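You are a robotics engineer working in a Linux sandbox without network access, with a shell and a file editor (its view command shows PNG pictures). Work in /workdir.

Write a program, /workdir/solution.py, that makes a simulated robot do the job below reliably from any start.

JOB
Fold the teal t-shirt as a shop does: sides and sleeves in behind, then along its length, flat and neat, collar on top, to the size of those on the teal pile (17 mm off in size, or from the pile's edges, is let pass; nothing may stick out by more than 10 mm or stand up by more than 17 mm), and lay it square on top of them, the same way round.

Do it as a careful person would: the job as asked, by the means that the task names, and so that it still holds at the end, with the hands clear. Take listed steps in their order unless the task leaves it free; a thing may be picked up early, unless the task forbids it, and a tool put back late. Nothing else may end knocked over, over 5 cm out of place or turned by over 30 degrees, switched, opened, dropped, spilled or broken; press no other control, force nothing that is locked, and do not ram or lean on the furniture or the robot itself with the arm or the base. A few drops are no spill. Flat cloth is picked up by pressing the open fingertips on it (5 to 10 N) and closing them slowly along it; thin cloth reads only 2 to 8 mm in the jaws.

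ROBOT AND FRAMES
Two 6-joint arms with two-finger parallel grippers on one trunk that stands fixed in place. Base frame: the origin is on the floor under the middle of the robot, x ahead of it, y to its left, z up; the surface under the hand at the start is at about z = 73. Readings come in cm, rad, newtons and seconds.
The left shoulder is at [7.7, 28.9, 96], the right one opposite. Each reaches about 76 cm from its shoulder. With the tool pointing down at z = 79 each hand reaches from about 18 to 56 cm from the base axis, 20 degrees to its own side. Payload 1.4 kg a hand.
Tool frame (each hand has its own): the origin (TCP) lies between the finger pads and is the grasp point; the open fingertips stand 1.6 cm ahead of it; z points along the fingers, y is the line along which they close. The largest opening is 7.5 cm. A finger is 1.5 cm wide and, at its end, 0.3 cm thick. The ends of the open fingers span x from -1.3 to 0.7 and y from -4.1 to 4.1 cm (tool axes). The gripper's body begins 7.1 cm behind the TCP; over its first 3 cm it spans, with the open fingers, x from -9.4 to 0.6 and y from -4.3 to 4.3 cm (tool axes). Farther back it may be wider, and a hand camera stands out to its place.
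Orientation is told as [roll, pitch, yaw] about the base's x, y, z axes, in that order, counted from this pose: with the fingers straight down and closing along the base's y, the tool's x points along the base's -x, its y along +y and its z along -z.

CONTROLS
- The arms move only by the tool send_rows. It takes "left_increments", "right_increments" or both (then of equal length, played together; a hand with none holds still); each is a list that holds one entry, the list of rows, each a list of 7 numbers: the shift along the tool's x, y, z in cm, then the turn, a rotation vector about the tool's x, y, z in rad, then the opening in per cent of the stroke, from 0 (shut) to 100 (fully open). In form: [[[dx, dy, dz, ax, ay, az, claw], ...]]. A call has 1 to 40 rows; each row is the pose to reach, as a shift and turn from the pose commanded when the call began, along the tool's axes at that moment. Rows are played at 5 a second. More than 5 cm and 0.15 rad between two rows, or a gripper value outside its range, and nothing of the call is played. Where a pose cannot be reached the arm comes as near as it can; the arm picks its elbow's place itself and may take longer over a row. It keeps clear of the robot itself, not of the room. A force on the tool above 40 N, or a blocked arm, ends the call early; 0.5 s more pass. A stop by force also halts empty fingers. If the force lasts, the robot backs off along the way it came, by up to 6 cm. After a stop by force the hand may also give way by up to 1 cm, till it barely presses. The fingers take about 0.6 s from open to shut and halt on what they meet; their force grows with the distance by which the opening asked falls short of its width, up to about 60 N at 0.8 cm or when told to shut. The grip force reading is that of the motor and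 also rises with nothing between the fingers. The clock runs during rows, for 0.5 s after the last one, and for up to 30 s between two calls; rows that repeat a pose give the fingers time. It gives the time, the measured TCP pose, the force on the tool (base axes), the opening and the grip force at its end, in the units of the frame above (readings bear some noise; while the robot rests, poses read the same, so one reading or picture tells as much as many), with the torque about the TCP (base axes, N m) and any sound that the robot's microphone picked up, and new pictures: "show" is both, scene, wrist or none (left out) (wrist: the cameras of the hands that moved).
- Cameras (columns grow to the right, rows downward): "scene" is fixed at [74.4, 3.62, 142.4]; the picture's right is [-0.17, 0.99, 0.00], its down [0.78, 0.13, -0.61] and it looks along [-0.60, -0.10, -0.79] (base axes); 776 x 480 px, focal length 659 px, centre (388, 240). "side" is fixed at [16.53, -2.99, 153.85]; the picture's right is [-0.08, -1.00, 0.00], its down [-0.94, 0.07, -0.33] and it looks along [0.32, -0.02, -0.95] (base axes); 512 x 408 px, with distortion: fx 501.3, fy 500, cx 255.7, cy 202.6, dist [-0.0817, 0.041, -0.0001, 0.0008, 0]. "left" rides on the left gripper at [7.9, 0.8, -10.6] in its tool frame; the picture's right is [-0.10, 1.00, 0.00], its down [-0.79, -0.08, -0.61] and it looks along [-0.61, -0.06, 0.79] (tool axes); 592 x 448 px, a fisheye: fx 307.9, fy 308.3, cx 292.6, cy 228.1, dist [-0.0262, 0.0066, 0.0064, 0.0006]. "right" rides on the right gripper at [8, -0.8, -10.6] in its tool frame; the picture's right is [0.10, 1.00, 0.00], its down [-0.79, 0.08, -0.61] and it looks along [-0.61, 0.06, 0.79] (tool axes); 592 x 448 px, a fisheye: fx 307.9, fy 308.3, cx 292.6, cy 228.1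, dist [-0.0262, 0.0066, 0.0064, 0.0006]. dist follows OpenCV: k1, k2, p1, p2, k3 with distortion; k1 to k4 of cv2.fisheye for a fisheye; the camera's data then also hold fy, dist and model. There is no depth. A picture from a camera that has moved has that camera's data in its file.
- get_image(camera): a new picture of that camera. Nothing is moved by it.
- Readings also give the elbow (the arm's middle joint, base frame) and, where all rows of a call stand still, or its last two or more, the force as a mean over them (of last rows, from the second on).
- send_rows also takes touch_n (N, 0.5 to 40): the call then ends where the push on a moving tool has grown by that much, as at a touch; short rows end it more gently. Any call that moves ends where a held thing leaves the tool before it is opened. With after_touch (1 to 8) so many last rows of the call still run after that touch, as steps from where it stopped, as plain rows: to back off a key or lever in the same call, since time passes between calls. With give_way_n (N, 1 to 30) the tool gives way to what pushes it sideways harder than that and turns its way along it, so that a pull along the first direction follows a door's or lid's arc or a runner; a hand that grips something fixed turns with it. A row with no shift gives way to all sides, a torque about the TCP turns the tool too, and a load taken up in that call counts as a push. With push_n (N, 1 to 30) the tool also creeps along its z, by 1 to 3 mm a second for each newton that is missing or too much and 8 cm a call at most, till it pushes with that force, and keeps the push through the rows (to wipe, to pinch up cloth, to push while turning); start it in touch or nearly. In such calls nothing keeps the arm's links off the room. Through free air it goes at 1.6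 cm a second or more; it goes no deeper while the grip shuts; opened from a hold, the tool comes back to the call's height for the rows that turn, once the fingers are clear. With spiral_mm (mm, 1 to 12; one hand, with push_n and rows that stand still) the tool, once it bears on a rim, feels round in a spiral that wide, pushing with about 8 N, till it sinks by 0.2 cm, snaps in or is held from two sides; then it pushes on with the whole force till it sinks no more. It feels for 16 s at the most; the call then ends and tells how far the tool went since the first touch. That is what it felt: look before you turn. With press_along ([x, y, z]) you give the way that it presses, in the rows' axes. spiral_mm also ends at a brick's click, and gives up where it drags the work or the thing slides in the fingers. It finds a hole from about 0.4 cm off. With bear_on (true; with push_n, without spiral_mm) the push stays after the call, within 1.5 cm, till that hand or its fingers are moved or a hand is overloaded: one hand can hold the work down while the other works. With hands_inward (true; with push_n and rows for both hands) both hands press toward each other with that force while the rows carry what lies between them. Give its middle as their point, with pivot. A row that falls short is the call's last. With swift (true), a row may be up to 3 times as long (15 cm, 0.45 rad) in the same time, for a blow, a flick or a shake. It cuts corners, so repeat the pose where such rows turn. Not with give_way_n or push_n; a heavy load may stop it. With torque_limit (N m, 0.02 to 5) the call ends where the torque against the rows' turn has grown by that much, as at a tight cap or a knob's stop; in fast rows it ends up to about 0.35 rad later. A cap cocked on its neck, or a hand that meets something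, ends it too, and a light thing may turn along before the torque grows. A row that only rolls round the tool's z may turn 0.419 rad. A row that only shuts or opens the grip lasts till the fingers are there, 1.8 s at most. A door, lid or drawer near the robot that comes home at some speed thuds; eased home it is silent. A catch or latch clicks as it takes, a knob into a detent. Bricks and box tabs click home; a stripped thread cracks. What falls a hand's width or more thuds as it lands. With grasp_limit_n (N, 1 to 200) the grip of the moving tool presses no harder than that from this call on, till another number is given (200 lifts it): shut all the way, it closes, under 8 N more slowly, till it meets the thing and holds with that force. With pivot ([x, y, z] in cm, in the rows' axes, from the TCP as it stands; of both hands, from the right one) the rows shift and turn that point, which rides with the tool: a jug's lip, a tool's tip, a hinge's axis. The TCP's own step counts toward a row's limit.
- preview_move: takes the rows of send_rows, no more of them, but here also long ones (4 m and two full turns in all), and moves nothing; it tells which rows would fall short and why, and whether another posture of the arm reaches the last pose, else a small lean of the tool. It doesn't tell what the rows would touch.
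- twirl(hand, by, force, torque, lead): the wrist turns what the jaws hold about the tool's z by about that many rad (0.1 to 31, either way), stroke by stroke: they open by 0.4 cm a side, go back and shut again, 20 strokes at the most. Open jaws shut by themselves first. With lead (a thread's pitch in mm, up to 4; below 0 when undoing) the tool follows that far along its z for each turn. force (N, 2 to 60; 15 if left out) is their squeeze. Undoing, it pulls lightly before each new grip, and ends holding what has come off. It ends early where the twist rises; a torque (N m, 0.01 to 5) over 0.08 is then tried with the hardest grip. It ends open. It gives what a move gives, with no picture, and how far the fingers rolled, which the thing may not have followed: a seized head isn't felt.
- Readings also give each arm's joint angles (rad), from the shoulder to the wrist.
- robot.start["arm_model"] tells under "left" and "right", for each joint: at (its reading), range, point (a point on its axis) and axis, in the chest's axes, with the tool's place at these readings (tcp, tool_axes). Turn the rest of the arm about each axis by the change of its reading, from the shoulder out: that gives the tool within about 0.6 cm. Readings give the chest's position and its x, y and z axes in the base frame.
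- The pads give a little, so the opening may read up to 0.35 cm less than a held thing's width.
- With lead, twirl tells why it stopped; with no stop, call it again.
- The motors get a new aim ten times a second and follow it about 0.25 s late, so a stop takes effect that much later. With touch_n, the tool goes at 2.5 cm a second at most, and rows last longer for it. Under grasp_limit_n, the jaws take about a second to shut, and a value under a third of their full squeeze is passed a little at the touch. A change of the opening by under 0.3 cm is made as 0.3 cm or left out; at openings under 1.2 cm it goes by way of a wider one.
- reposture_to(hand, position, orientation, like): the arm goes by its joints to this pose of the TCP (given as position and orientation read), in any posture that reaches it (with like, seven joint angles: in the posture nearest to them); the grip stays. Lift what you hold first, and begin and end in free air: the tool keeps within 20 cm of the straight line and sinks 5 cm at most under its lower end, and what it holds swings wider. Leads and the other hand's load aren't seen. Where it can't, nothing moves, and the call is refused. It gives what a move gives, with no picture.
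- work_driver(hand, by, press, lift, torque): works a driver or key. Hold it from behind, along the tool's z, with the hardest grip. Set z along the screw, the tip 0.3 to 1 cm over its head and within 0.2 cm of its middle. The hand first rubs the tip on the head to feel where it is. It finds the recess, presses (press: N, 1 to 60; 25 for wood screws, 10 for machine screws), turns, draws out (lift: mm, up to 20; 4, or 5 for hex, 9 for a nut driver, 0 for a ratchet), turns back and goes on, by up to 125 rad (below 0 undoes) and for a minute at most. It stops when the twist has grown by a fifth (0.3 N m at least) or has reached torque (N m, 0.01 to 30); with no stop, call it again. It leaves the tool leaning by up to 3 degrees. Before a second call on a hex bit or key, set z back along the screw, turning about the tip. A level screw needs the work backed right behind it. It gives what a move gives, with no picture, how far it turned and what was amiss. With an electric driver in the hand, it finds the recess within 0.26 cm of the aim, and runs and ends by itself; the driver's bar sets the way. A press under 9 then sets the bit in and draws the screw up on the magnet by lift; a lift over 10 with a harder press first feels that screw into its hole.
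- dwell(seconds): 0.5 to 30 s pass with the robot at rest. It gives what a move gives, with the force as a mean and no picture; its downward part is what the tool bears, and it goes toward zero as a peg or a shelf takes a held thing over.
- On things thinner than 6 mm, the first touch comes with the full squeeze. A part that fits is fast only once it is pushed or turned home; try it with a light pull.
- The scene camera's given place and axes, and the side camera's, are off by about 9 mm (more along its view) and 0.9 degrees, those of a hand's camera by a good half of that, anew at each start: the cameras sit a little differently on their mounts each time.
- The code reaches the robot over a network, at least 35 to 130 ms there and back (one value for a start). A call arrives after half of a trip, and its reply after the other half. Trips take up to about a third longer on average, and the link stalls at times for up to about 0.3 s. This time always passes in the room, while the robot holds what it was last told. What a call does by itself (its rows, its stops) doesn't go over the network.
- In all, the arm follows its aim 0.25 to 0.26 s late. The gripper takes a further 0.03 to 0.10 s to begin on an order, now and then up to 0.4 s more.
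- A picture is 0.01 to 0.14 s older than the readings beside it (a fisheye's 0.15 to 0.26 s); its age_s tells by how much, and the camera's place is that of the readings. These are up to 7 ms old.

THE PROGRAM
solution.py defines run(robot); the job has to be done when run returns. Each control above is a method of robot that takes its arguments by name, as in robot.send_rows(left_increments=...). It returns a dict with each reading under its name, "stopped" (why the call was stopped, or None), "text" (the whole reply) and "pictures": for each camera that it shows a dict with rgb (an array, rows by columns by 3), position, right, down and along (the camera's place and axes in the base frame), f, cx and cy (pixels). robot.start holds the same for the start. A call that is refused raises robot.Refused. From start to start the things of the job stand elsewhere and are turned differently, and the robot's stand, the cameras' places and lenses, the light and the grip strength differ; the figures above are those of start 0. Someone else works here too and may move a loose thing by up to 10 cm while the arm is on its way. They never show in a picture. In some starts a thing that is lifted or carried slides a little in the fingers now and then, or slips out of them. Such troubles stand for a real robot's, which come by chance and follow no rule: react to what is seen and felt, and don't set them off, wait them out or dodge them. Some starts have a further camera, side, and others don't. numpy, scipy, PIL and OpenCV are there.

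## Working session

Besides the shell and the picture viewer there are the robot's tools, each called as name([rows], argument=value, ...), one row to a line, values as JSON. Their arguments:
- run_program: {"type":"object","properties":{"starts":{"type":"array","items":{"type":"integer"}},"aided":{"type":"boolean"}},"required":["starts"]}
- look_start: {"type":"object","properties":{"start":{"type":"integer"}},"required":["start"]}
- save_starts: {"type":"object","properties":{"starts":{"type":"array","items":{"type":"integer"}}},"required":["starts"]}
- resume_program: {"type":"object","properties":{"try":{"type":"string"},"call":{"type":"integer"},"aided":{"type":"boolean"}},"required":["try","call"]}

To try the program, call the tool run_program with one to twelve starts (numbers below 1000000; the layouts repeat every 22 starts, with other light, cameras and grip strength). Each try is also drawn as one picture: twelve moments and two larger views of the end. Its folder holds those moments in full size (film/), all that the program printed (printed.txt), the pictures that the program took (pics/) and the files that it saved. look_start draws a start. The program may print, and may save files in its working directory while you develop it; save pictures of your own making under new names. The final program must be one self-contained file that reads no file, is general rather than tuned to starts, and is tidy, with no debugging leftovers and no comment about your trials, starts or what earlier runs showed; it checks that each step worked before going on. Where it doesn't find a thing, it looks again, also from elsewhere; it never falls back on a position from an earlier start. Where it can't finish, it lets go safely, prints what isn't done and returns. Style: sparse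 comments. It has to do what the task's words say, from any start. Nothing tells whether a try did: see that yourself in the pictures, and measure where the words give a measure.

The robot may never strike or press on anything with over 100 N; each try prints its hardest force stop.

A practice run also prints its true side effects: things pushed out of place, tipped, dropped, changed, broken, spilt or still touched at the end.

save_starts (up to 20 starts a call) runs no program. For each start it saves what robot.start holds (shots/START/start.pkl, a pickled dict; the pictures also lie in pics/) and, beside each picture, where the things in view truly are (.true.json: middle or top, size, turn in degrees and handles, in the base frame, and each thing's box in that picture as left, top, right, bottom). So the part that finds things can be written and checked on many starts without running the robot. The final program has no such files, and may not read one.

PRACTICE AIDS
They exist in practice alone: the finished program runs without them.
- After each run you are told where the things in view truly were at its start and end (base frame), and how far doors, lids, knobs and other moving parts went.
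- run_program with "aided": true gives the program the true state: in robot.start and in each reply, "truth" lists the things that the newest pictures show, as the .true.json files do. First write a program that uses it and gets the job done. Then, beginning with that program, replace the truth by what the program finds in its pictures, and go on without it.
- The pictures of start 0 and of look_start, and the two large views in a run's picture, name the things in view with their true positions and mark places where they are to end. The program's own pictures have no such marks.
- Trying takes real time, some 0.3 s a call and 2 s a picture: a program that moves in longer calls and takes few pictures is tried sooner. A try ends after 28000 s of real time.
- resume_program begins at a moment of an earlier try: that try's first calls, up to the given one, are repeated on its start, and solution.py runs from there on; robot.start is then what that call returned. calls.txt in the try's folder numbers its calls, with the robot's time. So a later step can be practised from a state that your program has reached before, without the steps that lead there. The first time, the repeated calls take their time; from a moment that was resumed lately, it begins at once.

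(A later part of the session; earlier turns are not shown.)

View /workdir/dev/sheet_a.png

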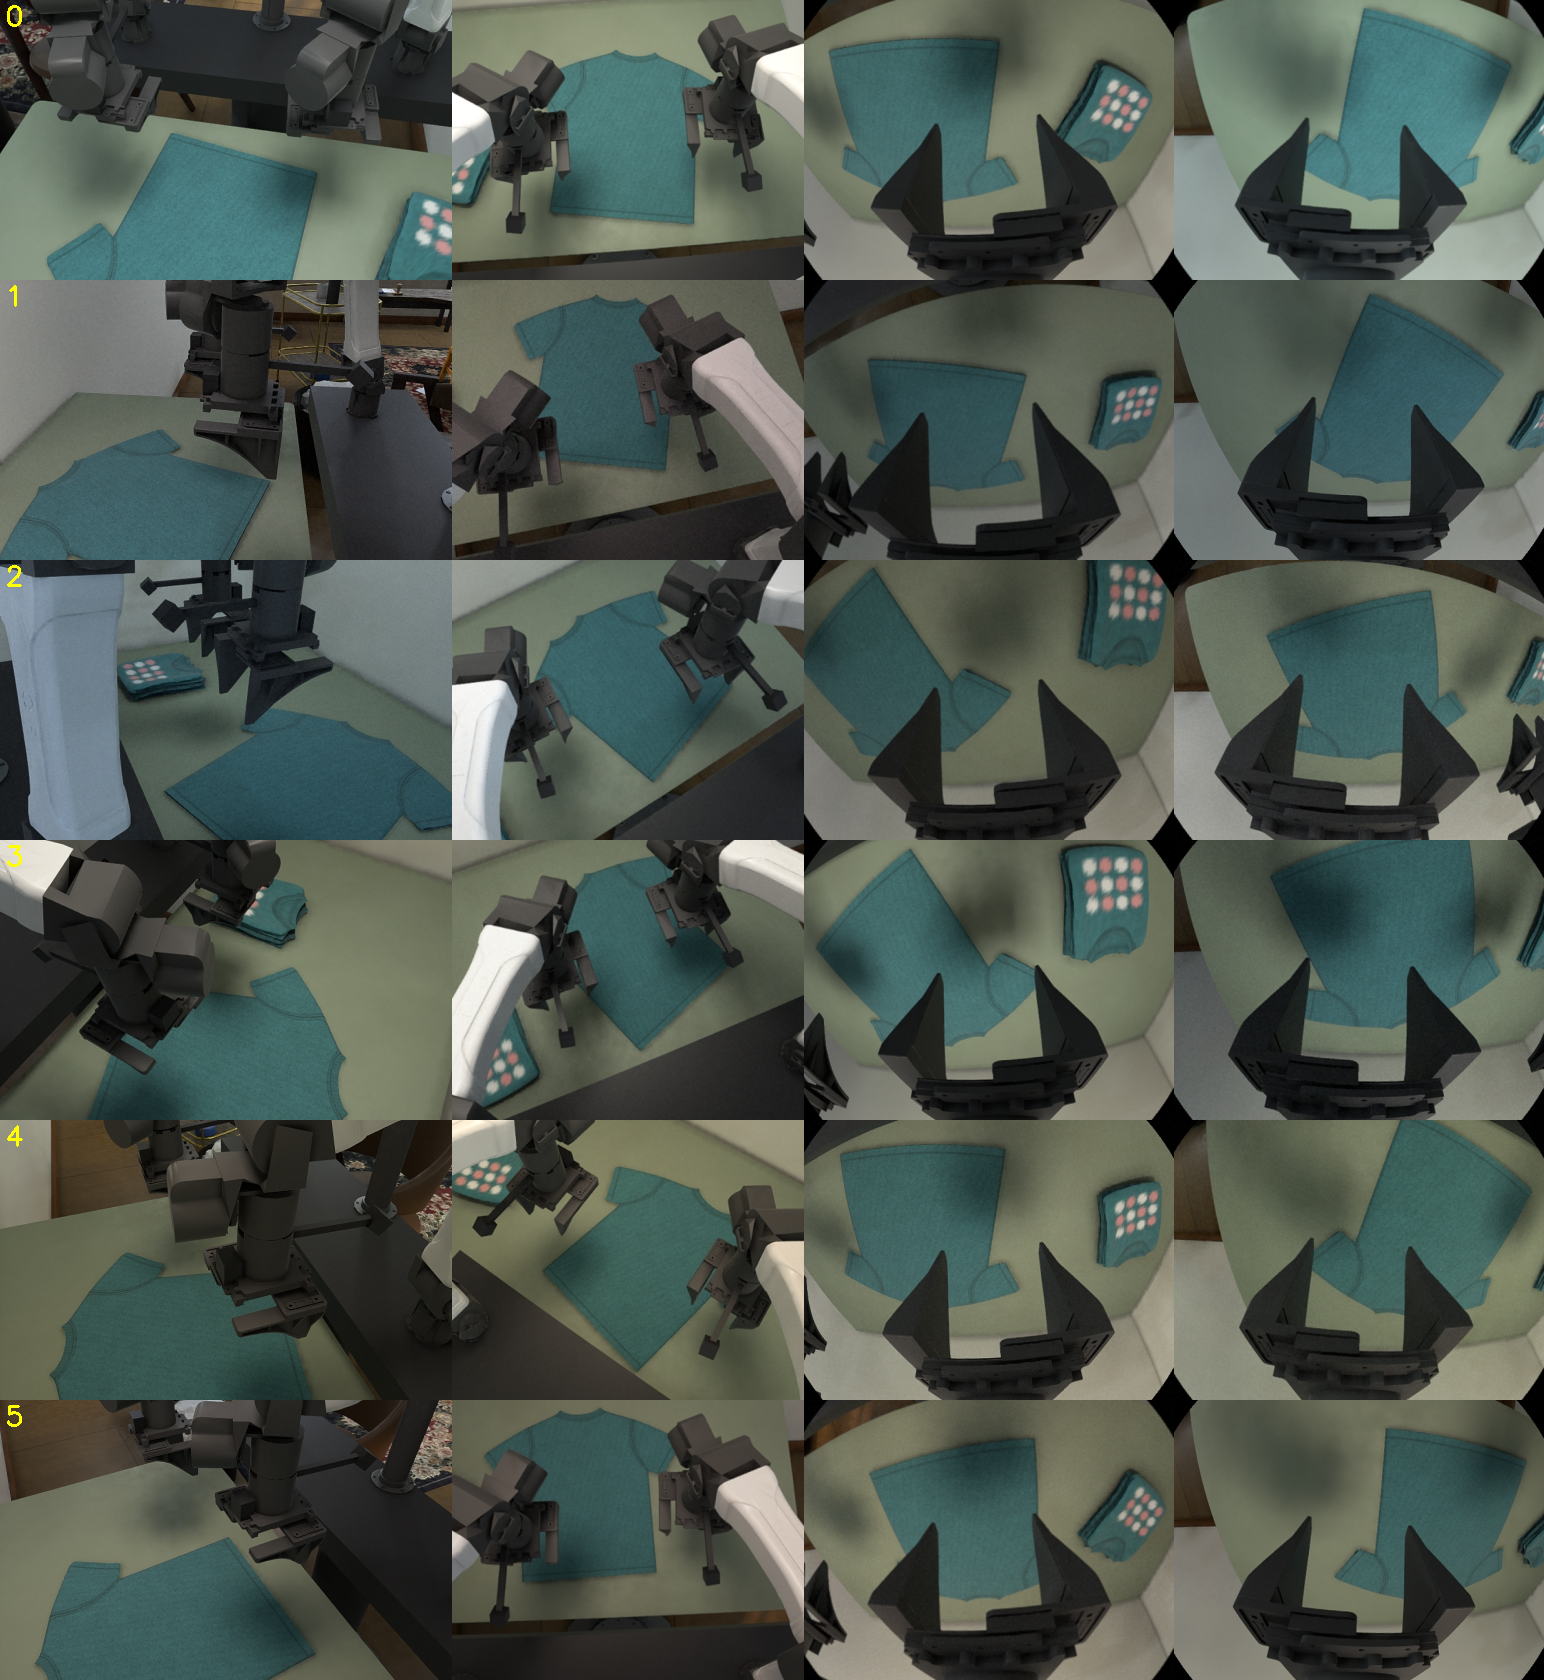

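View /workdir/dev/sheet_b.png

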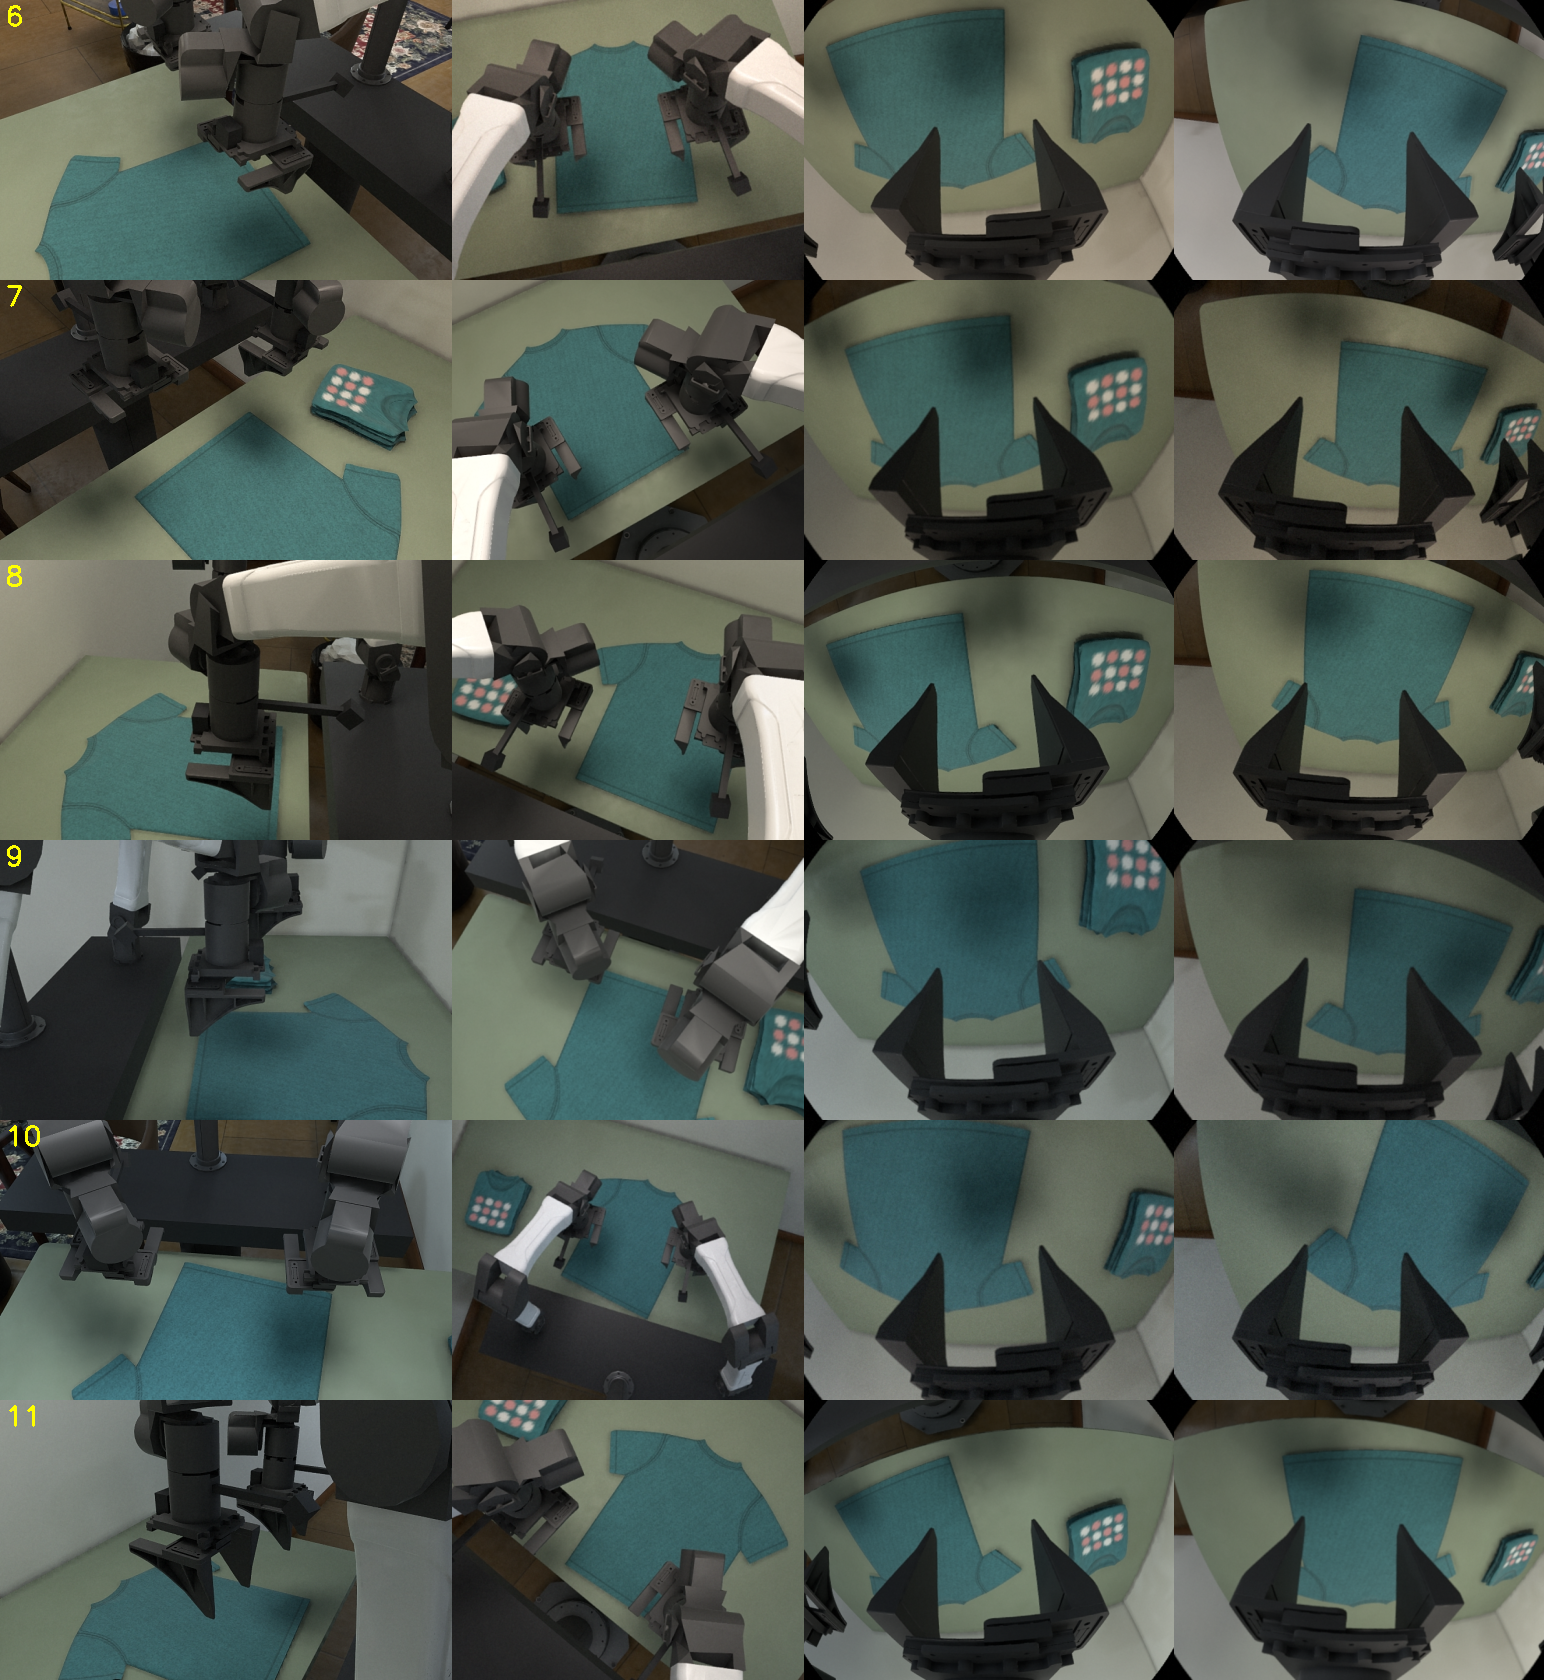

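View /workdir/dev/sheet_d.png

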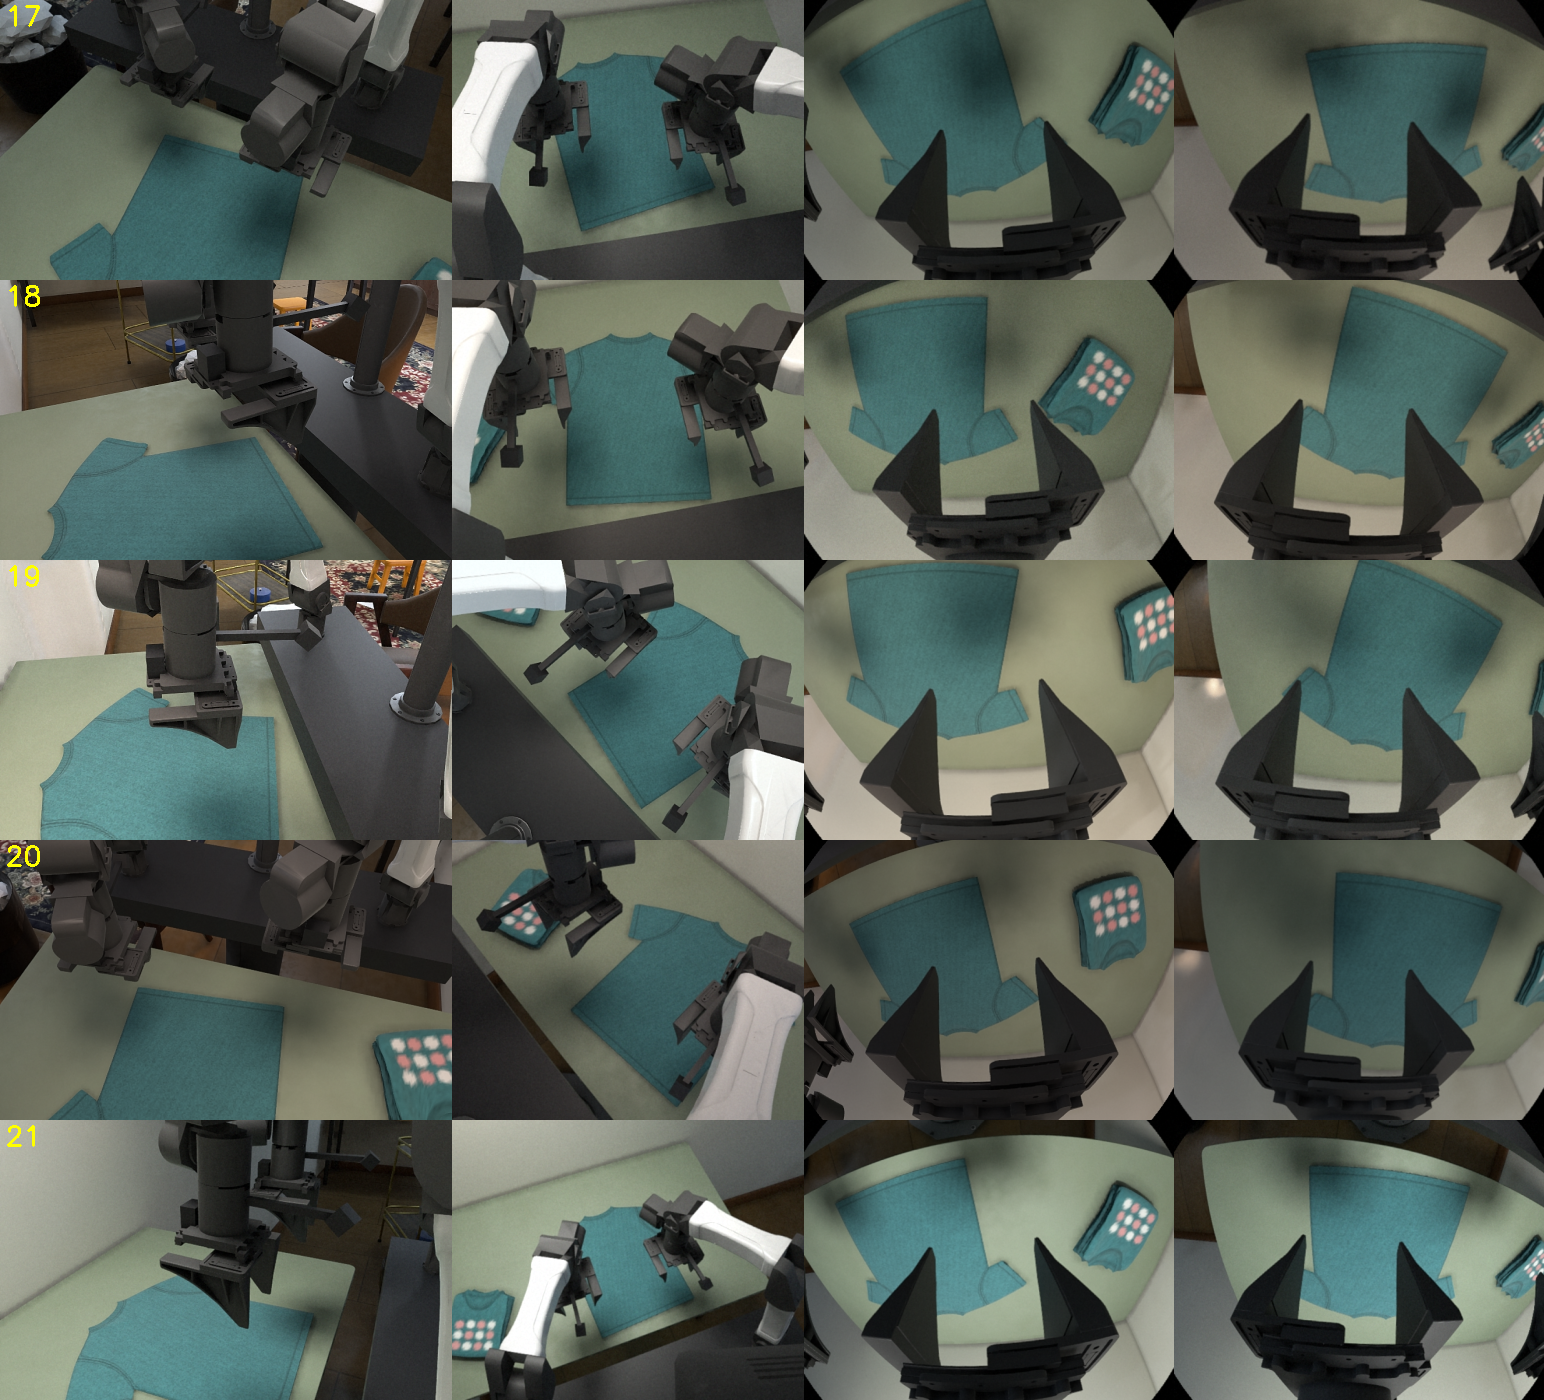

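```bash
cd /workdir; cat > dev/cam.py <<'E'
import numpy as np, cv2, pickle, json, glob
def load(s): return pickle.load(open(f'/workdir/shots/{s}/start.pkl','rb'))
def truth(s):
    T={}
    for f in glob.glob(f'/workdir/shots/{s}/pics/*.true.json'):
        for t in json.load(open(f))['things']: T[(t['name'],tuple(t['centre']))]=t
    sh=[t for t in T.values() if t['name']=='teal t-shirt'][0]
    pl=sorted([t for t in T.values() if t['name']!='teal t-shirt'],key=lambda t:-t['centre'][2])
    return sh,pl
def project(c,P):
    P=np.asarray(P,float)-np.asarray(c['position'])
    x,y,z=P@np.asarray(c['right']),P@np.asarray(c['down']),P@np.asarray(c['along'])
    fy=c.get('fy',c['f'])
    if c.get('model')=='fisheye':
        r=np.hypot(x,y)+1e-9; t=np.arctan2(r,z); k=c['dist']; t2=t*t
        d=t*(1+t2*(k[0]+t2*(k[1]+t2*(k[2]+t2*k[3]))))/r
        a,b=x*d,y*d
    else:
        a,b=x/z,y/z
        if 'dist' in c:
            k1,k2,p1,p2,k3=c['dist']; r2=a*a+b*b; d=1+r2*(k1+r2*(k2+r2*k3))
            a,b=a*d+2*p1*a*b+p2*(r2+2*a*a),b*d+p1*(r2+2*b*b)+2*p2*a*b
    return np.stack([c['cx']+c['f']*a,c['cy']+fy*b],-1)
def ortho(c,o,u,z,ur,vr,res=0.1):
    # rows: along u from ur[1] down to ur[0]; cols: v from vr[1] (left) to vr[0]
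    u=np.asarray(u,float); v=np.array([-u[1],u[0]])
    a=np.arange(ur[1],ur[0],-res); b=np.arange(vr[1],vr[0],-res)
    A,B=np.meshgrid(a,b,indexing='ij')
    P=np.concatenate([np.asarray(o)[:2]+A[...,None]*u+B[...,None]*v,np.full(A.shape+(1,),z)],-1)
    q=project(c,P).astype(np.float32)
    return cv2.remap(c['rgb'],q[...,0],q[...,1],cv2.INTER_CUBIC)
E
cat > dev/o1.py <<'E'
import sys; sys.path.insert(0,'/workdir/dev')
from cam import *
ims=[]
for s,cn in ((11,'side'),(5,'side'),(7,'scene')):
    st=load(s); sh,pl=truth(s); oc=np.array(sh['own_corners'])
    o=(oc[0]+oc[1])/2; v=(oc[1]-oc[0])[:2]; v/=np.linalg.norm(v); u=np.array([v[1],-v[0]])
    print([(round((p-o)[:2]@u,1),round((p-o)[:2]@v,1)) for p in list(oc)+[np.array(sh['neck']),np.array(sh['centre'])]])
    im=ortho(st['pictures'][cn],o,u,73.3,(-5,50),(-28,28)).copy()
    for a in range(0,50,5): cv2.line(im,(0,int((50-a)*10)),(560,int((50-a)*10)),(255,255,0),1)
    for b in range(-25,30,5): cv2.line(im,(int((28-b)*10),0),(int((28-b)*10),550),(255,255,0),1)
    ims.append(im)
cv2.imwrite('/workdir/dev/o.png',np.hstack(ims)[:,:,::-1])
E
python3 dev/o1.py
```

```text
[(np.float64(0.0), np.float64(-16.6)), (np.float64(0.0), np.float64(16.6)), (np.float64(34.6), np.float64(25.2)), (np.float64(34.6), np.float64(-25.3)), (np.float64(43.4), np.float64(-0.0)), (np.float64(23.1), np.float64(0.0))]
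[(np.float64(0.0), np.float64(-16.7)), (np.float64(-0.0), np.float64(16.7)), (np.float64(34.6), np.float64(25.2)), (np.float64(34.6), np.float64(-25.3)), (np.float64(43.4), np.float64(-0.1)), (np.float64(23.1), np.float64(-0.0))]
[(np.float64(-0.0), np.float64(-16.7)), (np.float64(0.0), np.float64(16.7)), (np.float64(34.7), np.float64(25.2)), (np.float64(34.6), np.float64(-25.2)), (np.float64(43.5), np.float64(0.0)), (np.float64(23.2), np.float64(-0.0))]
```

View /workdir/dev/o.png

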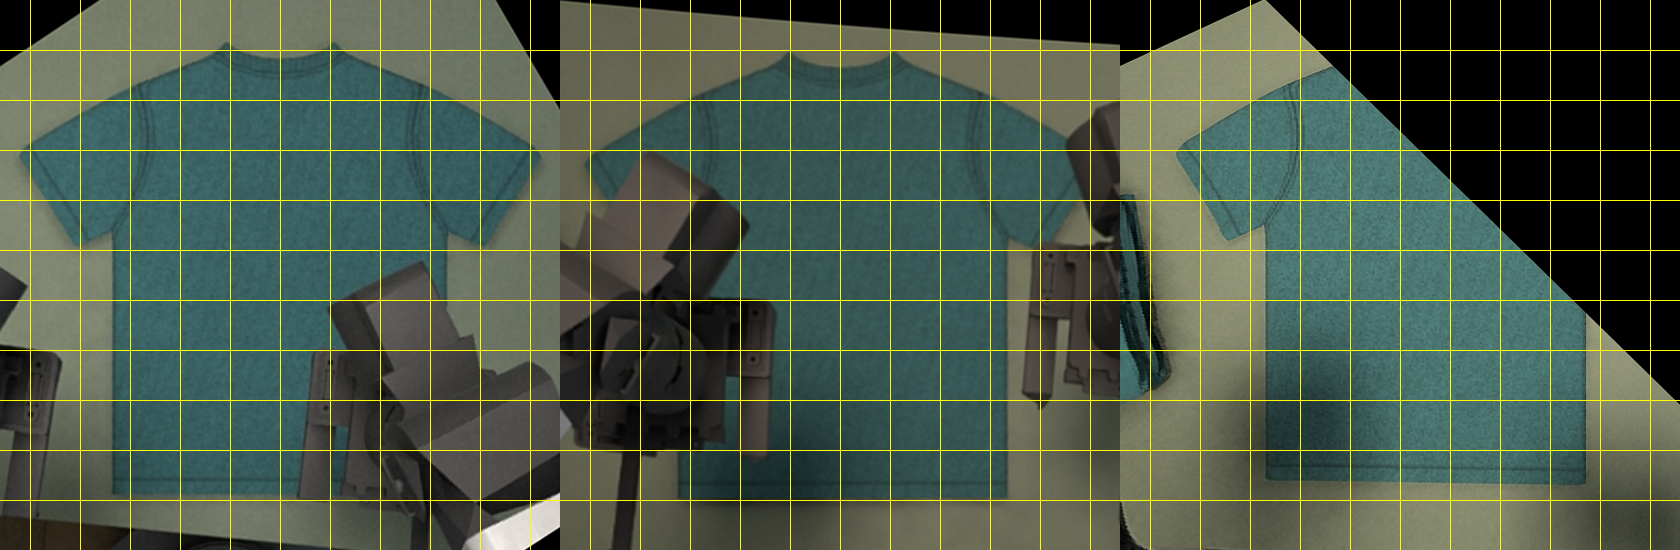

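```bash
cd /workdir; cat > dev/kin.py <<'E'
import numpy as np
from scipy.spatial.transform import Rotation as Rot
DOWN=np.diag([-1.,1,-1])
def rpy(r,p,y): return Rot.from_euler('xyz',[r,p,y]).as_matrix()@DOWN
class Arm:
    def __init__(s,m,chest=(0,0,96)):
        k=[0,1,3,4,5,6]
        s.at=np.array(m['at'])[k]; s.rng=np.array(m['range'])[k]
        s.pt=np.array(m['point'])[k]+chest; s.ax=np.array(m['axis'])[k]; s.ax/=np.linalg.norm(s.ax,axis=1)[:,None]
        s.p=np.array(m['tcp'])+chest; s.R=np.array(m['tool_axes']).T
    def fk(s,q,full=False):
        R=np.eye(3); t=np.zeros(3); pts=[]; axs=[]
        for i in range(6):
            pts.append(R@s.pt[i]+t); axs.append(R@s.ax[i])
            Q=Rot.from_rotvec(s.ax[i]*(q[i]-s.at[i])).as_matrix()
            t=t+R@(s.pt[i]-Q@s.pt[i]); R=R@Q
        if full: return R@s.p+t,R@s.R,np.array(pts),np.array(axs)
        return R@s.p+t,R@s.R
    def ik(s,p,R,q=None):
        q=s.at.copy() if q is None else np.array(q,float)
        for it in range(60):
            a,A,pts,axs=s.fk(q,True)
            e=np.r_[p-a,20*Rot.from_matrix(R@A.T).as_rotvec()]
            if np.linalg.norm(e)<0.01: break
            J=np.vstack([np.cross(axs,a-pts).T,20*axs.T])
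            d=J.T@np.linalg.solve(J@J.T+1.0*np.eye(6),e)
            d*=min(1,0.4/np.abs(d).max())
            q=np.clip(q+d,s.rng[:,0],s.rng[:,1])
        return q,np.linalg.norm(e)
E
cat > dev/k1.py <<'E'
import sys; sys.path.insert(0,'/workdir/dev')
from cam import *; from kin import *
np.set_printoptions(precision=3,suppress=True,linewidth=150)
for s in (0,4):
  st=load(s)
  for h in ('left','right'):
    A=Arm(st['arm_model'][h])
    for q in ([0,0,0,0,0,0],[0,0,np.pi/2,0,np.pi/2,0]):
        p,R,pts,axs=A.fk(np.array(q,float),True); print(h,q,p,'\n',R,'\n',np.hstack([pts,axs]))
A=Arm(load(0)['arm_model']['left'])
for pitch in (0,15,30,45,60):
    ok=[r for r in np.arange(5,85,1.) if A.ik(np.array([6+r,30,74.5]),rpy(0,-np.radians(pitch),0),[0,0.5,1.6,0.8,1.57,0])[1]<0.1]
    print(pitch,min(ok),max(ok))
E
python3 dev/k1.py | head -100
```

```text
left [0, 0, 0, 0, 0, 0] [  6.416  13.365 154.295] 
 [[ 1. -0. -0.]
 [-0.  0. -1.]
 [ 0.  1. -0.]] 
 [[  6.     30.     91.91    0.      0.     -1.   ]
 [  7.998  30.001  96.      0.      1.      0.   ]
 [  8.004  29.998 122.407   0.      1.     -0.   ]
 [  2.012  29.994 146.903   0.      1.     -0.   ]
 [ -1.938  29.995 154.297  -1.     -0.     -0.   ]
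 [  2.015  26.457 154.304   0.      1.      0.   ]]
left [0, 0, 1.5707963267948966, 0, 1.5707963267948966, 0] [ 56.525  29.99  123.996] 
 [[ 0.  0.  1.]
 [ 0.  1. -0.]
 [-1.  0.  0.]] 
 [[  6.     30.     91.91    0.      0.     -1.   ]
 [  7.998  30.001  96.      0.      1.      0.   ]
 [  8.004  29.998 122.407   0.      1.     -0.   ]
 [ 32.5    29.993 128.399   0.      1.      0.   ]
 [ 39.894  29.993 132.349  -0.     -0.      1.   ]
 [ 43.432  29.999 128.396  -1.      0.     -0.   ]]
right [0, 0, 0, 0, 0, 0] [  6.398 -13.374 154.305] 
 [[ 1.  0. -0.]
 [ 0. -0.  1.]
 [ 0. -1. -0.]] 
 [[  6.    -30.     91.91    0.      0.      1.   ]
 [  7.996 -29.995  96.     -0.      1.      0.   ]
 [  7.999 -30.    122.402  -0.      1.      0.   ]
 [  1.995 -30.    146.906  -0.      1.     -0.   ]
 [ -1.95  -30.005 154.31    1.      0.      0.   ]
 [  2.002 -26.477 154.301  -0.      1.     -0.   ]]
right [0, 0, 1.5707963267948966, 0, 1.5707963267948966, 0] [ 56.536 -29.995 124.001] 
 [[ 0. -0.  1.]
 [-0.  1.  0.]
 [-1.  0. -0.]] 
 [[  6.    -30.     91.91    0.      0.      1.   ]
 [  7.996 -29.995  96.     -0.      1.      0.   ]
 [  7.999 -30.    122.402  -0.      1.      0.   ]
 [ 32.502 -29.998 128.406  -0.      1.      0.   ]
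 [ 39.906 -30.002 132.351   0.      0.     -1.   ]
 [ 43.433 -29.993 128.399   1.      0.     -0.   ]]
left [0, 0, 0, 0, 0, 0] [  6.41   13.373 154.296] 
 [[ 1.  0.  0.]
 [ 0. -0. -1.]
 [-0.  1. -0.]] 
 [[  6.     30.     91.91    0.      0.     -1.   ]
 [  7.997  29.997  96.     -0.      1.      0.   ]
 [  8.003  29.995 122.401  -0.      1.     -0.   ]
 [  2.003  29.994 146.901  -0.      1.      0.   ]
 [ -1.944  30.002 154.302  -1.     -0.      0.   ]
 [  2.004  26.471 154.299  -0.      1.      0.   ]]
left [0, 0, 1.5707963267948966, 0, 1.5707963267948966, 0] [ 56.531  30.004 123.992] 
 [[-0. -0.  1.]
 [ 0.  1.  0.]
 [-1. -0. -0.]] 
 [[  6.     30.     91.91    0.      0.     -1.   ]
 [  7.997  29.997  96.     -0.      1.      0.   ]
 [  8.003  29.995 122.401  -0.      1.     -0.   ]
 [ 32.503  29.997 128.401  -0.      1.     -0.   ]
 [ 39.904  30.006 132.347   0.     -0.      1.   ]
 [ 43.434  30.004 128.4    -1.     -0.      0.   ]]
right [0, 0, 0, 0, 0, 0] [  6.401 -13.371 154.279] 
 [[ 1. -0. -0.]
 [ 0.  0.  1.]
 [-0. -1.  0.]] 
 [[  6.    -30.     91.91    0.      0.      1.   ]
 [  8.002 -29.996  96.     -0.      1.      0.   ]
 [  8.003 -29.997 122.398  -0.      1.     -0.   ]
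 [  2.002 -30.002 146.893  -0.      1.     -0.   ]
 [ -1.95  -30.004 154.288   1.      0.     -0.   ]
 [  2.004 -26.467 154.284  -0.      1.      0.   ]]
right [0, 0, 1.5707963267948966, 0, 1.5707963267948966, 0] [ 56.525 -29.993 123.996] 
 [[-0.  0.  1.]
 [-0.  1. -0.]
 [-1. -0. -0.]] 
 [[  6.    -30.     91.91    0.      0.      1.   ]
 [  8.002 -29.996  96.     -0.      1.      0.   ]
 [  8.003 -29.997 122.398  -0.      1.     -0.   ]
 [ 32.498 -30.001 128.398  -0.      1.     -0.   ]
 [ 39.893 -30.003 132.35   -0.      0.     -1.   ]
 [ 43.43  -29.998 128.396   1.     -0.     -0.   ]]
0 6.0 49.0
15 12.0 55.0
30 19.0 61.0
45 25.0 67.0
60 33.0 72.0
```

```bash
cd /workdir; cat > dev/lib0.py <<'E'
import numpy as np, cv2, time, pickle, os
from scipy.spatial.transform import Rotation as Rot
np.set_printoptions(precision=2,suppress=True,linewidth=160)
DOWN=np.diag([-1.,1,-1])
HANDS=('left','right')
def rpy(r,p,y): return Rot.from_euler('xyz',[r,p,y]).as_matrix()@DOWN
def rv(R): return Rot.from_matrix(R).as_rotvec()
def mat(v): return Rot.from_rotvec(v).as_matrix()
def rz(a): return mat([0,0,a])
def aim(yaw,pitch=0,roll=0): return rpy(roll,-pitch,yaw)
class Bot:
    def __init__(s,robot):
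        s.r=robot; s.last=robot.start
        s.cmd={h:s.pose(h) for h in HANDS}; s.open={h:min(100,s.last[h+'_width']/7.5*100) for h in HANDS}; s.n=0; s.t0=time.time()
    def pose(s,h): return np.array(s.last[h+'_position'],float),rpy(*s.last[h+'_orientation'])
    def sync(s,h): s.cmd[h]=s.pose(h)
    def play(s,paths,tag='',**kw):
        n=max(len(p) for p in paths.values())
        paths={h:list(p)+[p[-1]]*(n-len(p)) for h,p in paths.items()}
        for i in range(0,n,40):
            a={}
            for h,P in paths.items():
                p0,R0=s.cmd[h]
                a[h+'_increments']=[[[float(x) for x in (*(R0.T@(p-p0)),*rv(R0.T@R),o)] for p,R,o in P[i:i+40]]]
            k=dict(kw)
            if i+40<n: k.pop('show',None)
            s.last=r=s.r.send_rows(**a,**k); s.n+=1
            for h,P in paths.items():
                p,R,o=P[min(n,i+40)-1]; s.cmd[h]=(p,R); s.open[h]=o
            s.log(tag,paths)
            if r['stopped']:
                for h in paths: s.sync(h)
                break
        return r
    def log(s,tag,hs):
        r=s.last
        print(f"#{s.n} {tag} t={r['t']:.1f} real={time.time()-s.t0:.0f} stop={r['stopped']}")
        for h in hs:
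            p,R=s.pose(h)
            print('   ',h,p,'err',p-s.cmd[h][0],np.degrees(rv(R@s.cmd[h][1].T)).round(1),'F',r[h+'_contact_force'],'w',r[h+'_width'],'g',r[h+'_grip_force'])
        for t in r.get('truth') or []:
            if t['name']=='teal t-shirt': print('    TRUTH',{k:v for k,v in t.items() if k not in('name','box')})
    def line(s,h,way,step=3.,turn=0.12,frm=None):
        p0,R0,o0=frm or (*s.cmd[h],s.open[h]); out=[]
        for p,R,o in way:
            p=np.array(p,float); R=R0 if R is None else R; o=o0 if o is None else o
            d=rv(R0.T@R); n=int(max(1,np.ceil(max(np.linalg.norm(p-p0)/step,np.linalg.norm(d)/turn))))
            out+=[(p0+(p-p0)*k/n,R0@mat(d*k/n),o0+(o-o0)*k/n) for k in range(1,n+1)]
            p0,R0,o0=p,R,o
        return out
    def go(s,ways,step=3.,tag='',hold=1,**kw):
        P={h:s.line(h,w,step) for h,w in ways.items()}
        return s.play({h:p+[p[-1]]*hold for h,p in P.items()},tag,**kw)
    def grip(s,hs,o,n=1,tag='grip',**kw):
        return s.play({h:[(*s.cmd[h],s.open[h]+(o-s.open[h])*k/n) for k in range(1,n+1)]+[(*s.cmd[h],o)] for h in hs},tag,**kw)
def shirt_frame(T):
    t=[t for t in T if t['name']=='teal t-shirt'][0]; oc=np.array(t['own_corners'])
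    o=(oc[0]+oc[1])[:2]/2; v=(oc[1]-oc[0])[:2]; v/=np.linalg.norm(v); u=np.array([v[1],-v[0]])
    return (lambda a,b,z: np.r_[o+a*u+b*v,z]),np.arctan2(u[1],u[0])
E
cat > dev/e1.py <<'E'
def run(robot):
    print(os.getcwd(), os.listdir('.'), os.path.exists('/workdir/dev/lib0.py'))
    b=Bot(robot); S,yaw=shirt_frame(robot.start['truth'])
    h='left'
    r=b.go({h:[(S(4,12,78),aim(yaw),100)],'right':[([30,-35,95],aim(0),100)]},tag='above',show='both'); print(r['text'])
    r=b.go({h:[(S(4,12,72),None,100)]},step=0.5,tag='touch',touch_n=4,show='both'); print(r['text'])
    r=b.grip([h],0,12,push_n=7,show='both'); print(r['text'])
    b.sync(h)
    r=b.go({h:[(S(4,12,82),None,0)]},step=1.5,tag='lift',show='both'); print(r['text'])
    r=b.go({h:[(S(4,5,79),None,0),(S(4,2,76),None,0)]},step=1.5,tag='over',show='both'); print(r['text'])
    r=b.grip([h],40,3,show='both')
    r=b.go({h:[(S(4,2,90),None,40)]},step=2,tag='up',show='both'); print(r['text'])
E
cat dev/lib0.py dev/e1.py > solution.py
```

```text
(no output)
```

run_program(starts=[0], aided=true)

```text
start 0: the program ran to its end; ended at 22 s after 7 calls; force stops 0; side effects: none; picture: runs/003_start0/film.png
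truly, at the start (base frame, cm): teal t-shirt middle [48.6, -5.9, 73.2], its own corners (two of the hem, then the upper outer ends) [[23.1, -18.7, 73.2], [28.3, 14.2, 73.2], [63.9, 17.2, 73.3], [56.0, -32.6, 73.3]], the middle of its top edge [68.6, -9.1, 73.2], 100% lying open; folded teal t-shirt middle [43.7, 36.8, 76.1], turned -108.0 degrees; folded teal t-shirt middle [44.3, 35.9, 74.0], turned -111.0 degrees
truly, at the end (base frame, cm): teal t-shirt middle [46.1, -4.8, 73.5], its own corners (two of the hem, then the upper outer ends) [[20.6, -13.6, 73.2], [26.7, 4.6, 75.7], [57.8, 16.8, 73.2], [52.2, -30.2, 73.2]], the middle of its top edge [66.5, -7.5, 73.2], 85% lying open; folded teal t-shirt middle [43.7, 36.8, 76.1], turned -108.0 degrees; folded teal t-shirt middle [44.3, 35.9, 74.0], turned -111.0 degrees
13.6, 73.2], [27.0, 3.5, 75.5], [57.7, 16.8, 73.3], [52.2, -30.2, 73.2]], 'lies_open': 0.85, 'neck': [66.5, -7.5, 73.2]}
t: 18.4
left_position: [29.66, 0.22, 75.38]
left_orientation: [-0.028, 0.012, -0.15]
left_contact_force: [-5.0, 8.0, 6.5]
left_torque: [-0.1, -0.01, -0.08]
left_width: 0.59
left_grip_force: 8.4
left_joint angles: [0.815, 0.798, 0.0, 1.651, 0.682, 1.541, 0.667]
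left_elbow: [20.3, 14.79, 114.4]
right_position: [30.53, -34.93, 94.73]
right_orientation: [0.01, -0.002, -0.007]
right_contact_force: [0.4, 0.0, 0.1]
right_torque: [0.02, -0.03, -0.01]
right_width: 7.5
right_grip_force: 0.0
right_joint angles: [-0.175, 0.091, 0.0, 1.861, 1.189, 1.56, -0.168]
right_elbow: [10.29, -30.8, 122.3]
left joints allow a turn about the tool's z of: [2.793, -1.396]
chest position: [-0.01, 0.02, 96.01]
chest axes: [[1.0, 0.0, 0.0001], [0.0, 1.0, 0.0], [-0.0001, 0.0, 1.0]]
#6 grip t=19.9 real=162 stop=None
    left [29.71 -0.16 75.38] err [-0.25  0.74 -0.62] [ 0.9  0.3 -0.8] F [-4.6, 6.9, 5.2] w 2.98 g 0.2
    TRUTH {'centre': [46.1, -4.8, 73.4], 'corners': [[56.7, 17.5, 73.3], [20.6, -13.6, 73.2], [51.1, -30.6, 73.3], [69.1, -2.5, 73.2]], 'top_z': 75.7, 'own_corners': [[20.6, -13.6, 73.2], [27.0, 4.1, 75.6], [57.8, 16.8, 73.2], [52.2, -30.2, 73.2]], 'lies_open': 0.85, 'neck': [66.5, -7.5, 73.2]}
#7 up t=22.1 real=174 stop=None
    left [29.65 -0.5  86.41] err [-0.31  0.4  -3.59] [ 2.1  1.5 -0.8] F [1.6, 0.0, -3.6] w 2.98 g 0.1
    TRUTH {'centre': [46.1, -4.8, 73.5], 'corners': [[56.7, 17.5, 73.3], [20.6, -13.6, 73.2], [51.1, -30.6, 73.3], [69.1, -2.5, 73.2]], 'top_z': 76.0, 'own_corners': [[20.6, -13.6, 73.2], [26.7, 4.6, 75.7], [57.8, 16.8, 73.2], [52.2, -30.2, 73.2]], 'lies_open': 0.85, 'neck': [66.5, -7.5, 73.2]}
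t: 22.1
left_position: [29.65, -0.5, 86.41]
left_orientation: [-0.014, 0.028, -0.148]
left_contact_force: [1.6, 0.0, -3.6]
left_torque: [-0.12, -0.02, -0.1]
left_width: 2.98
left_grip_force: 0.1
left_joint angles: [0.827, 0.648, 0.0, 1.435, 1.073, 1.541, 0.679]
left_elbow: [18.1, 16.8, 117.1]
right_position: [30.54, -34.93, 94.73]
right_orientation: [0.01, -0.002, -0.007]
right_contact_force: [0.4, -0.5, 0.0]
right_torque: [-0.03, -0.01, -0.01]
right_width: 7.5
right_grip_force: 0.2
right_joint angles: [-0.175, 0.091, 0.0, 1.861, 1.189, 1.56, -0.168]
right_elbow: [10.29, -30.8, 122.3]
left joints allow a turn about the tool's z of: [2.793, -1.222]
chest position: [0.0, 0.02, 96.01]
chest axes: [[1.0, 0.0, 0.0], [0.0, 1.0, 0.0], [0.0, 0.0, 1.0]]
```

```bash
cd /workdir; ls -R runs | head -70; cat runs/003_start0/calls.txt; grep -E -A2 '^#|^/' runs/003_start0/printed.txt | cut -c1-330; sed -n 1,75p runs/003_start0/printed.txt | grep -v -E 'right_|chest|TRUTH' | cut -c1-300
```

```text
runs:
003_start0

runs/003_start0:
calls.txt
film
film.png
pics
printed.txt
solution.py

runs/003_start0/film:
00_0s.png
01_2s.png
02_2s.png
03_5s.png
04_14s.png
05_16s.png
06_16s.png
07_18s.png
08_20s.png
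09_22s.png
10_22s.png
11_22s.png

runs/003_start0/pics:
000_left.json
000_left.png
000_right.json
000_right.png
000_scene.json
000_scene.png
000_side.json
000_side.png
001_left.json
001_left.png
001_right.json
001_right.png
001_scene.json
001_scene.png
002_left.json
002_left.png
002_scene.json
002_scene.png
003_left.json
003_left.png
003_scene.json
003_scene.png
004_left.json
004_left.png
004_scene.json
004_scene.png
005_left.json
005_left.png
005_scene.json
005_scene.png
006_left.json
006_left.png
006_scene.json
006_scene.png
007_left.json
007_left.png
007_scene.json
007_scene.png
1 2.1 s send_rows
2 4.8 s send_rows
3 14.0 s send_rows
4 15.8 s send_rows
5 18.4 s send_rows
6 19.9 s send_rows
7 22.1 s send_rows
/workdir/runs/003_start0 ['.link', 'solution.py', 'printed.txt', 'pics'] True
#1 above t=2.1 real=5 stop=None
    left [31.78  8.75 78.8 ] err [ 0.26 -0.23  0.8 ] [-1.3  0.2  1.5] F [0.6, 0.2, 2.9] w 7.5 g 0.1
    right [ 30.51 -34.96  94.76] err [ 0.51  0.04 -0.24] [ 0.5 -0.  -0.6] F [8.4, -0.3, 1.4] w 7.5 g 0.2
--
#2 touch t=4.8 real=15 stop=stopped in row 11 (left hand): the force on the tool changed by as much as was asked; the commanded pose now lies on the row's line, as far along as the tool got
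    left [31.88  8.57 75.05] err [ 0.36 -0.41  3.05] [-1.4  0.3  1.2] F [0.1, 0.8, 1.2] w 7.49 g 0.1
    TRUTH {'centre': [48.6, -5.9, 73.2], 'corners': [[28.3, 14.2, 73.3], [23.1, -18.7, 73.2], [56.0, -32.6, 73.3], [63.9, 17.2, 73.3]], 'top_z': 73.7, 'own_corners': [[23.1, -18.7, 73.2], [28.3, 14.2, 73.3], [63.9, 17.2, 73.3], [56.0, -32.6, 73.3]], 'lies_open': 1.0, 'neck': [68.6, -9.1, 73.2]}
--
#3 grip t=14.0 real=118 stop=None
    left [32.02  8.05 74.83] err [ 0.14 -0.52 -0.22] [-1.3 -0.1  0.1] F [-5.6, 4.5, 10.0] w 0.59 g 8.3
    TRUTH {'centre': [47.9, -4.6, 73.3], 'corners': [[29.3, 11.5, 74.3], [21.7, -14.9, 73.2], [52.2, -31.8, 73.2], [70.6, -3.9, 73.2]], 'top_z': 75.9, 'own_corners': [[21.7, -14.9, 73.2], [29.3, 11.5, 74.3], [63.6, 17.4, 73.2], [53.4, -31.3, 73.2]], 'lies_open': 0.99, 'neck': [67.8, -8.9, 73.2]}
--
#4 lift t=15.8 real=132 stop=None
    left [31.22  8.87 79.27] err [-0.3  -0.11 -2.73] [0.8 1.  0.1] F [1.6, -2.5, -3.8] w 0.57 g 7.1
    TRUTH {'centre': [46.7, -3.6, 73.8], 'corners': [[28.5, 11.8, 78.6], [20.6, -13.4, 73.2], [51.0, -30.7, 73.3], [69.5, -2.9, 73.2]], 'top_z': 79.8, 'own_corners': [[20.6, -13.4, 73.2], [28.2, 11.3, 75.3], [61.8, 18.0, 73.2], [52.2, -30.2, 73.3]], 'lies_open': 0.96, 'neck': [66.7, -7.8, 73.2]}
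--
#5 over t=18.4 real=148 stop=None
    left [29.66  0.22 75.38] err [-0.3   1.12 -0.62] [ 1.2  0.7 -0.9] F [-5.0, 8.0, 6.5] w 0.59 g 8.4
    TRUTH {'centre': [46.1, -4.9, 73.4], 'corners': [[56.7, 17.5, 73.3], [20.7, -13.6, 73.2], [51.1, -30.6, 73.3], [69.1, -2.5, 73.2]], 'top_z': 76.2, 'own_corners': [[20.7, -13.6, 73.2], [27.0, 3.5, 75.5], [57.7, 16.8, 73.3], [52.2, -30.2, 73.2]], 'lies_open': 0.85, 'neck': [66.5, -7.5, 73.2]}
--
#6 grip t=19.9 real=162 stop=None
    left [29.71 -0.16 75.38] err [-0.25  0.74 -0.62] [ 0.9  0.3 -0.8] F [-4.6, 6.9, 5.2] w 2.98 g 0.2
    TRUTH {'centre': [46.1, -4.8, 73.4], 'corners': [[56.7, 17.5, 73.3], [20.6, -13.6, 73.2], [51.1, -30.6, 73.3], [69.1, -2.5, 73.2]], 'top_z': 75.7, 'own_corners': [[20.6, -13.6, 73.2], [27.0, 4.1, 75.6], [57.8, 16.8, 73.2], [52.2, -30.2, 73.2]], 'lies_open': 0.85, 'neck': [66.5, -7.5, 73.2]}
#7 up t=22.1 real=174 stop=None
    left [29.65 -0.5  86.41] err [-0.31  0.4  -3.59] [ 2.1  1.5 -0.8] F [1.6, 0.0, -3.6] w 2.98 g 0.1
    TRUTH {'centre': [46.1, -4.8, 73.5], 'corners': [[56.7, 17.5, 73.3], [20.6, -13.6, 73.2], [51.1, -30.6, 73.3], [69.1, -2.5, 73.2]], 'top_z': 76.0, 'own_corners': [[20.6, -13.6, 73.2], [26.7, 4.6, 75.7], [57.8, 16.8, 73.2], [52.2, -30.2, 73.2]], 'lies_open': 0.85, 'neck': [66.5, -7.5, 73.2]}
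/workdir/runs/003_start0 ['.link', 'solution.py', 'printed.txt', 'pics'] True
#1 above t=2.1 real=5 stop=None
    left [31.78  8.75 78.8 ] err [ 0.26 -0.23  0.8 ] [-1.3  0.2  1.5] F [0.6, 0.2, 2.9] w 7.5 g 0.1
    right [ 30.51 -34.96  94.76] err [ 0.51  0.04 -0.24] [ 0.5 -0.  -0.6] F [8.4, -0.3, 1.4] w 7.5 g 0.2
t: 2.1
left_position: [31.78, 8.75, 78.8]
left_orientation: [-0.023, 0.0, -0.131]
left_contact_force: [0.6, 0.2, 2.9]
left_torque: [-0.03, 0.15, 0.09]
left_width: 7.5
left_grip_force: 0.1
left_joint angles: [0.618, 0.592, 0.0, 1.859, 0.681, 1.55, 0.487]
left_elbow: [19.6, 20.3, 117.9]
left joints allow a turn about the tool's z of: [2.618, -1.571]
right joints allow a turn about the tool's z of: [2.269, -1.92]
#2 touch t=4.8 real=15 stop=stopped in row 11 (left hand): the force on the tool changed by as much as was asked; the commanded pose now lies on the row's line, as far along as the tool got
    left [31.88  8.57 75.05] err [ 0.36 -0.41  3.05] [-1.4  0.3  1.2] F [0.1, 0.8, 1.2] w 7.49 g 0.1
t: 4.8
left_position: [31.88, 8.57, 75.05]
left_orientation: [-0.024, 0.001, -0.135]
left_contact_force: [0.1, 0.8, 1.2]
left_torque: [-0.14, -0.09, 0.0]
left_width: 7.49
left_grip_force: 0.1
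left_joint angles: [0.62, 0.689, 0.0, 1.878, 0.564, 1.548, 0.485]
left_elbow: [21.29, 19.11, 116.41]
left joints allow a turn about the tool's z of: [2.618, -1.571]
stopped in row 11 (left hand): the force on the tool changed by as much as was asked; the commanded pose now lies on the row's line, as far along as the tool got
#3 grip t=14.0 real=118 stop=None
    left [32.02  8.05 74.83] err [ 0.14 -0.52 -0.22] [-1.3 -0.1  0.1] F [-5.6, 4.5, 10.0] w 0.59 g 8.3
t: 14.0
left_position: [32.02, 8.05, 74.83]
left_orientation: [-0.047, -0.003, -0.134]
left_contact_force: [-5.6, 4.5, 10.0]
left_mean force: [-4.08, 3.1, 10.1]
left_torque: [-0.03, -0.05, 0.01]
left_width: 0.59
left_grip_force: 8.3
left_joint angles: [0.621, 0.696, 0.0, 1.874, 0.545, 1.531, 0.485]
left_elbow: [21.41, 19.01, 116.3]
left joints allow a turn about the tool's z of: [2.618, -1.571]
```

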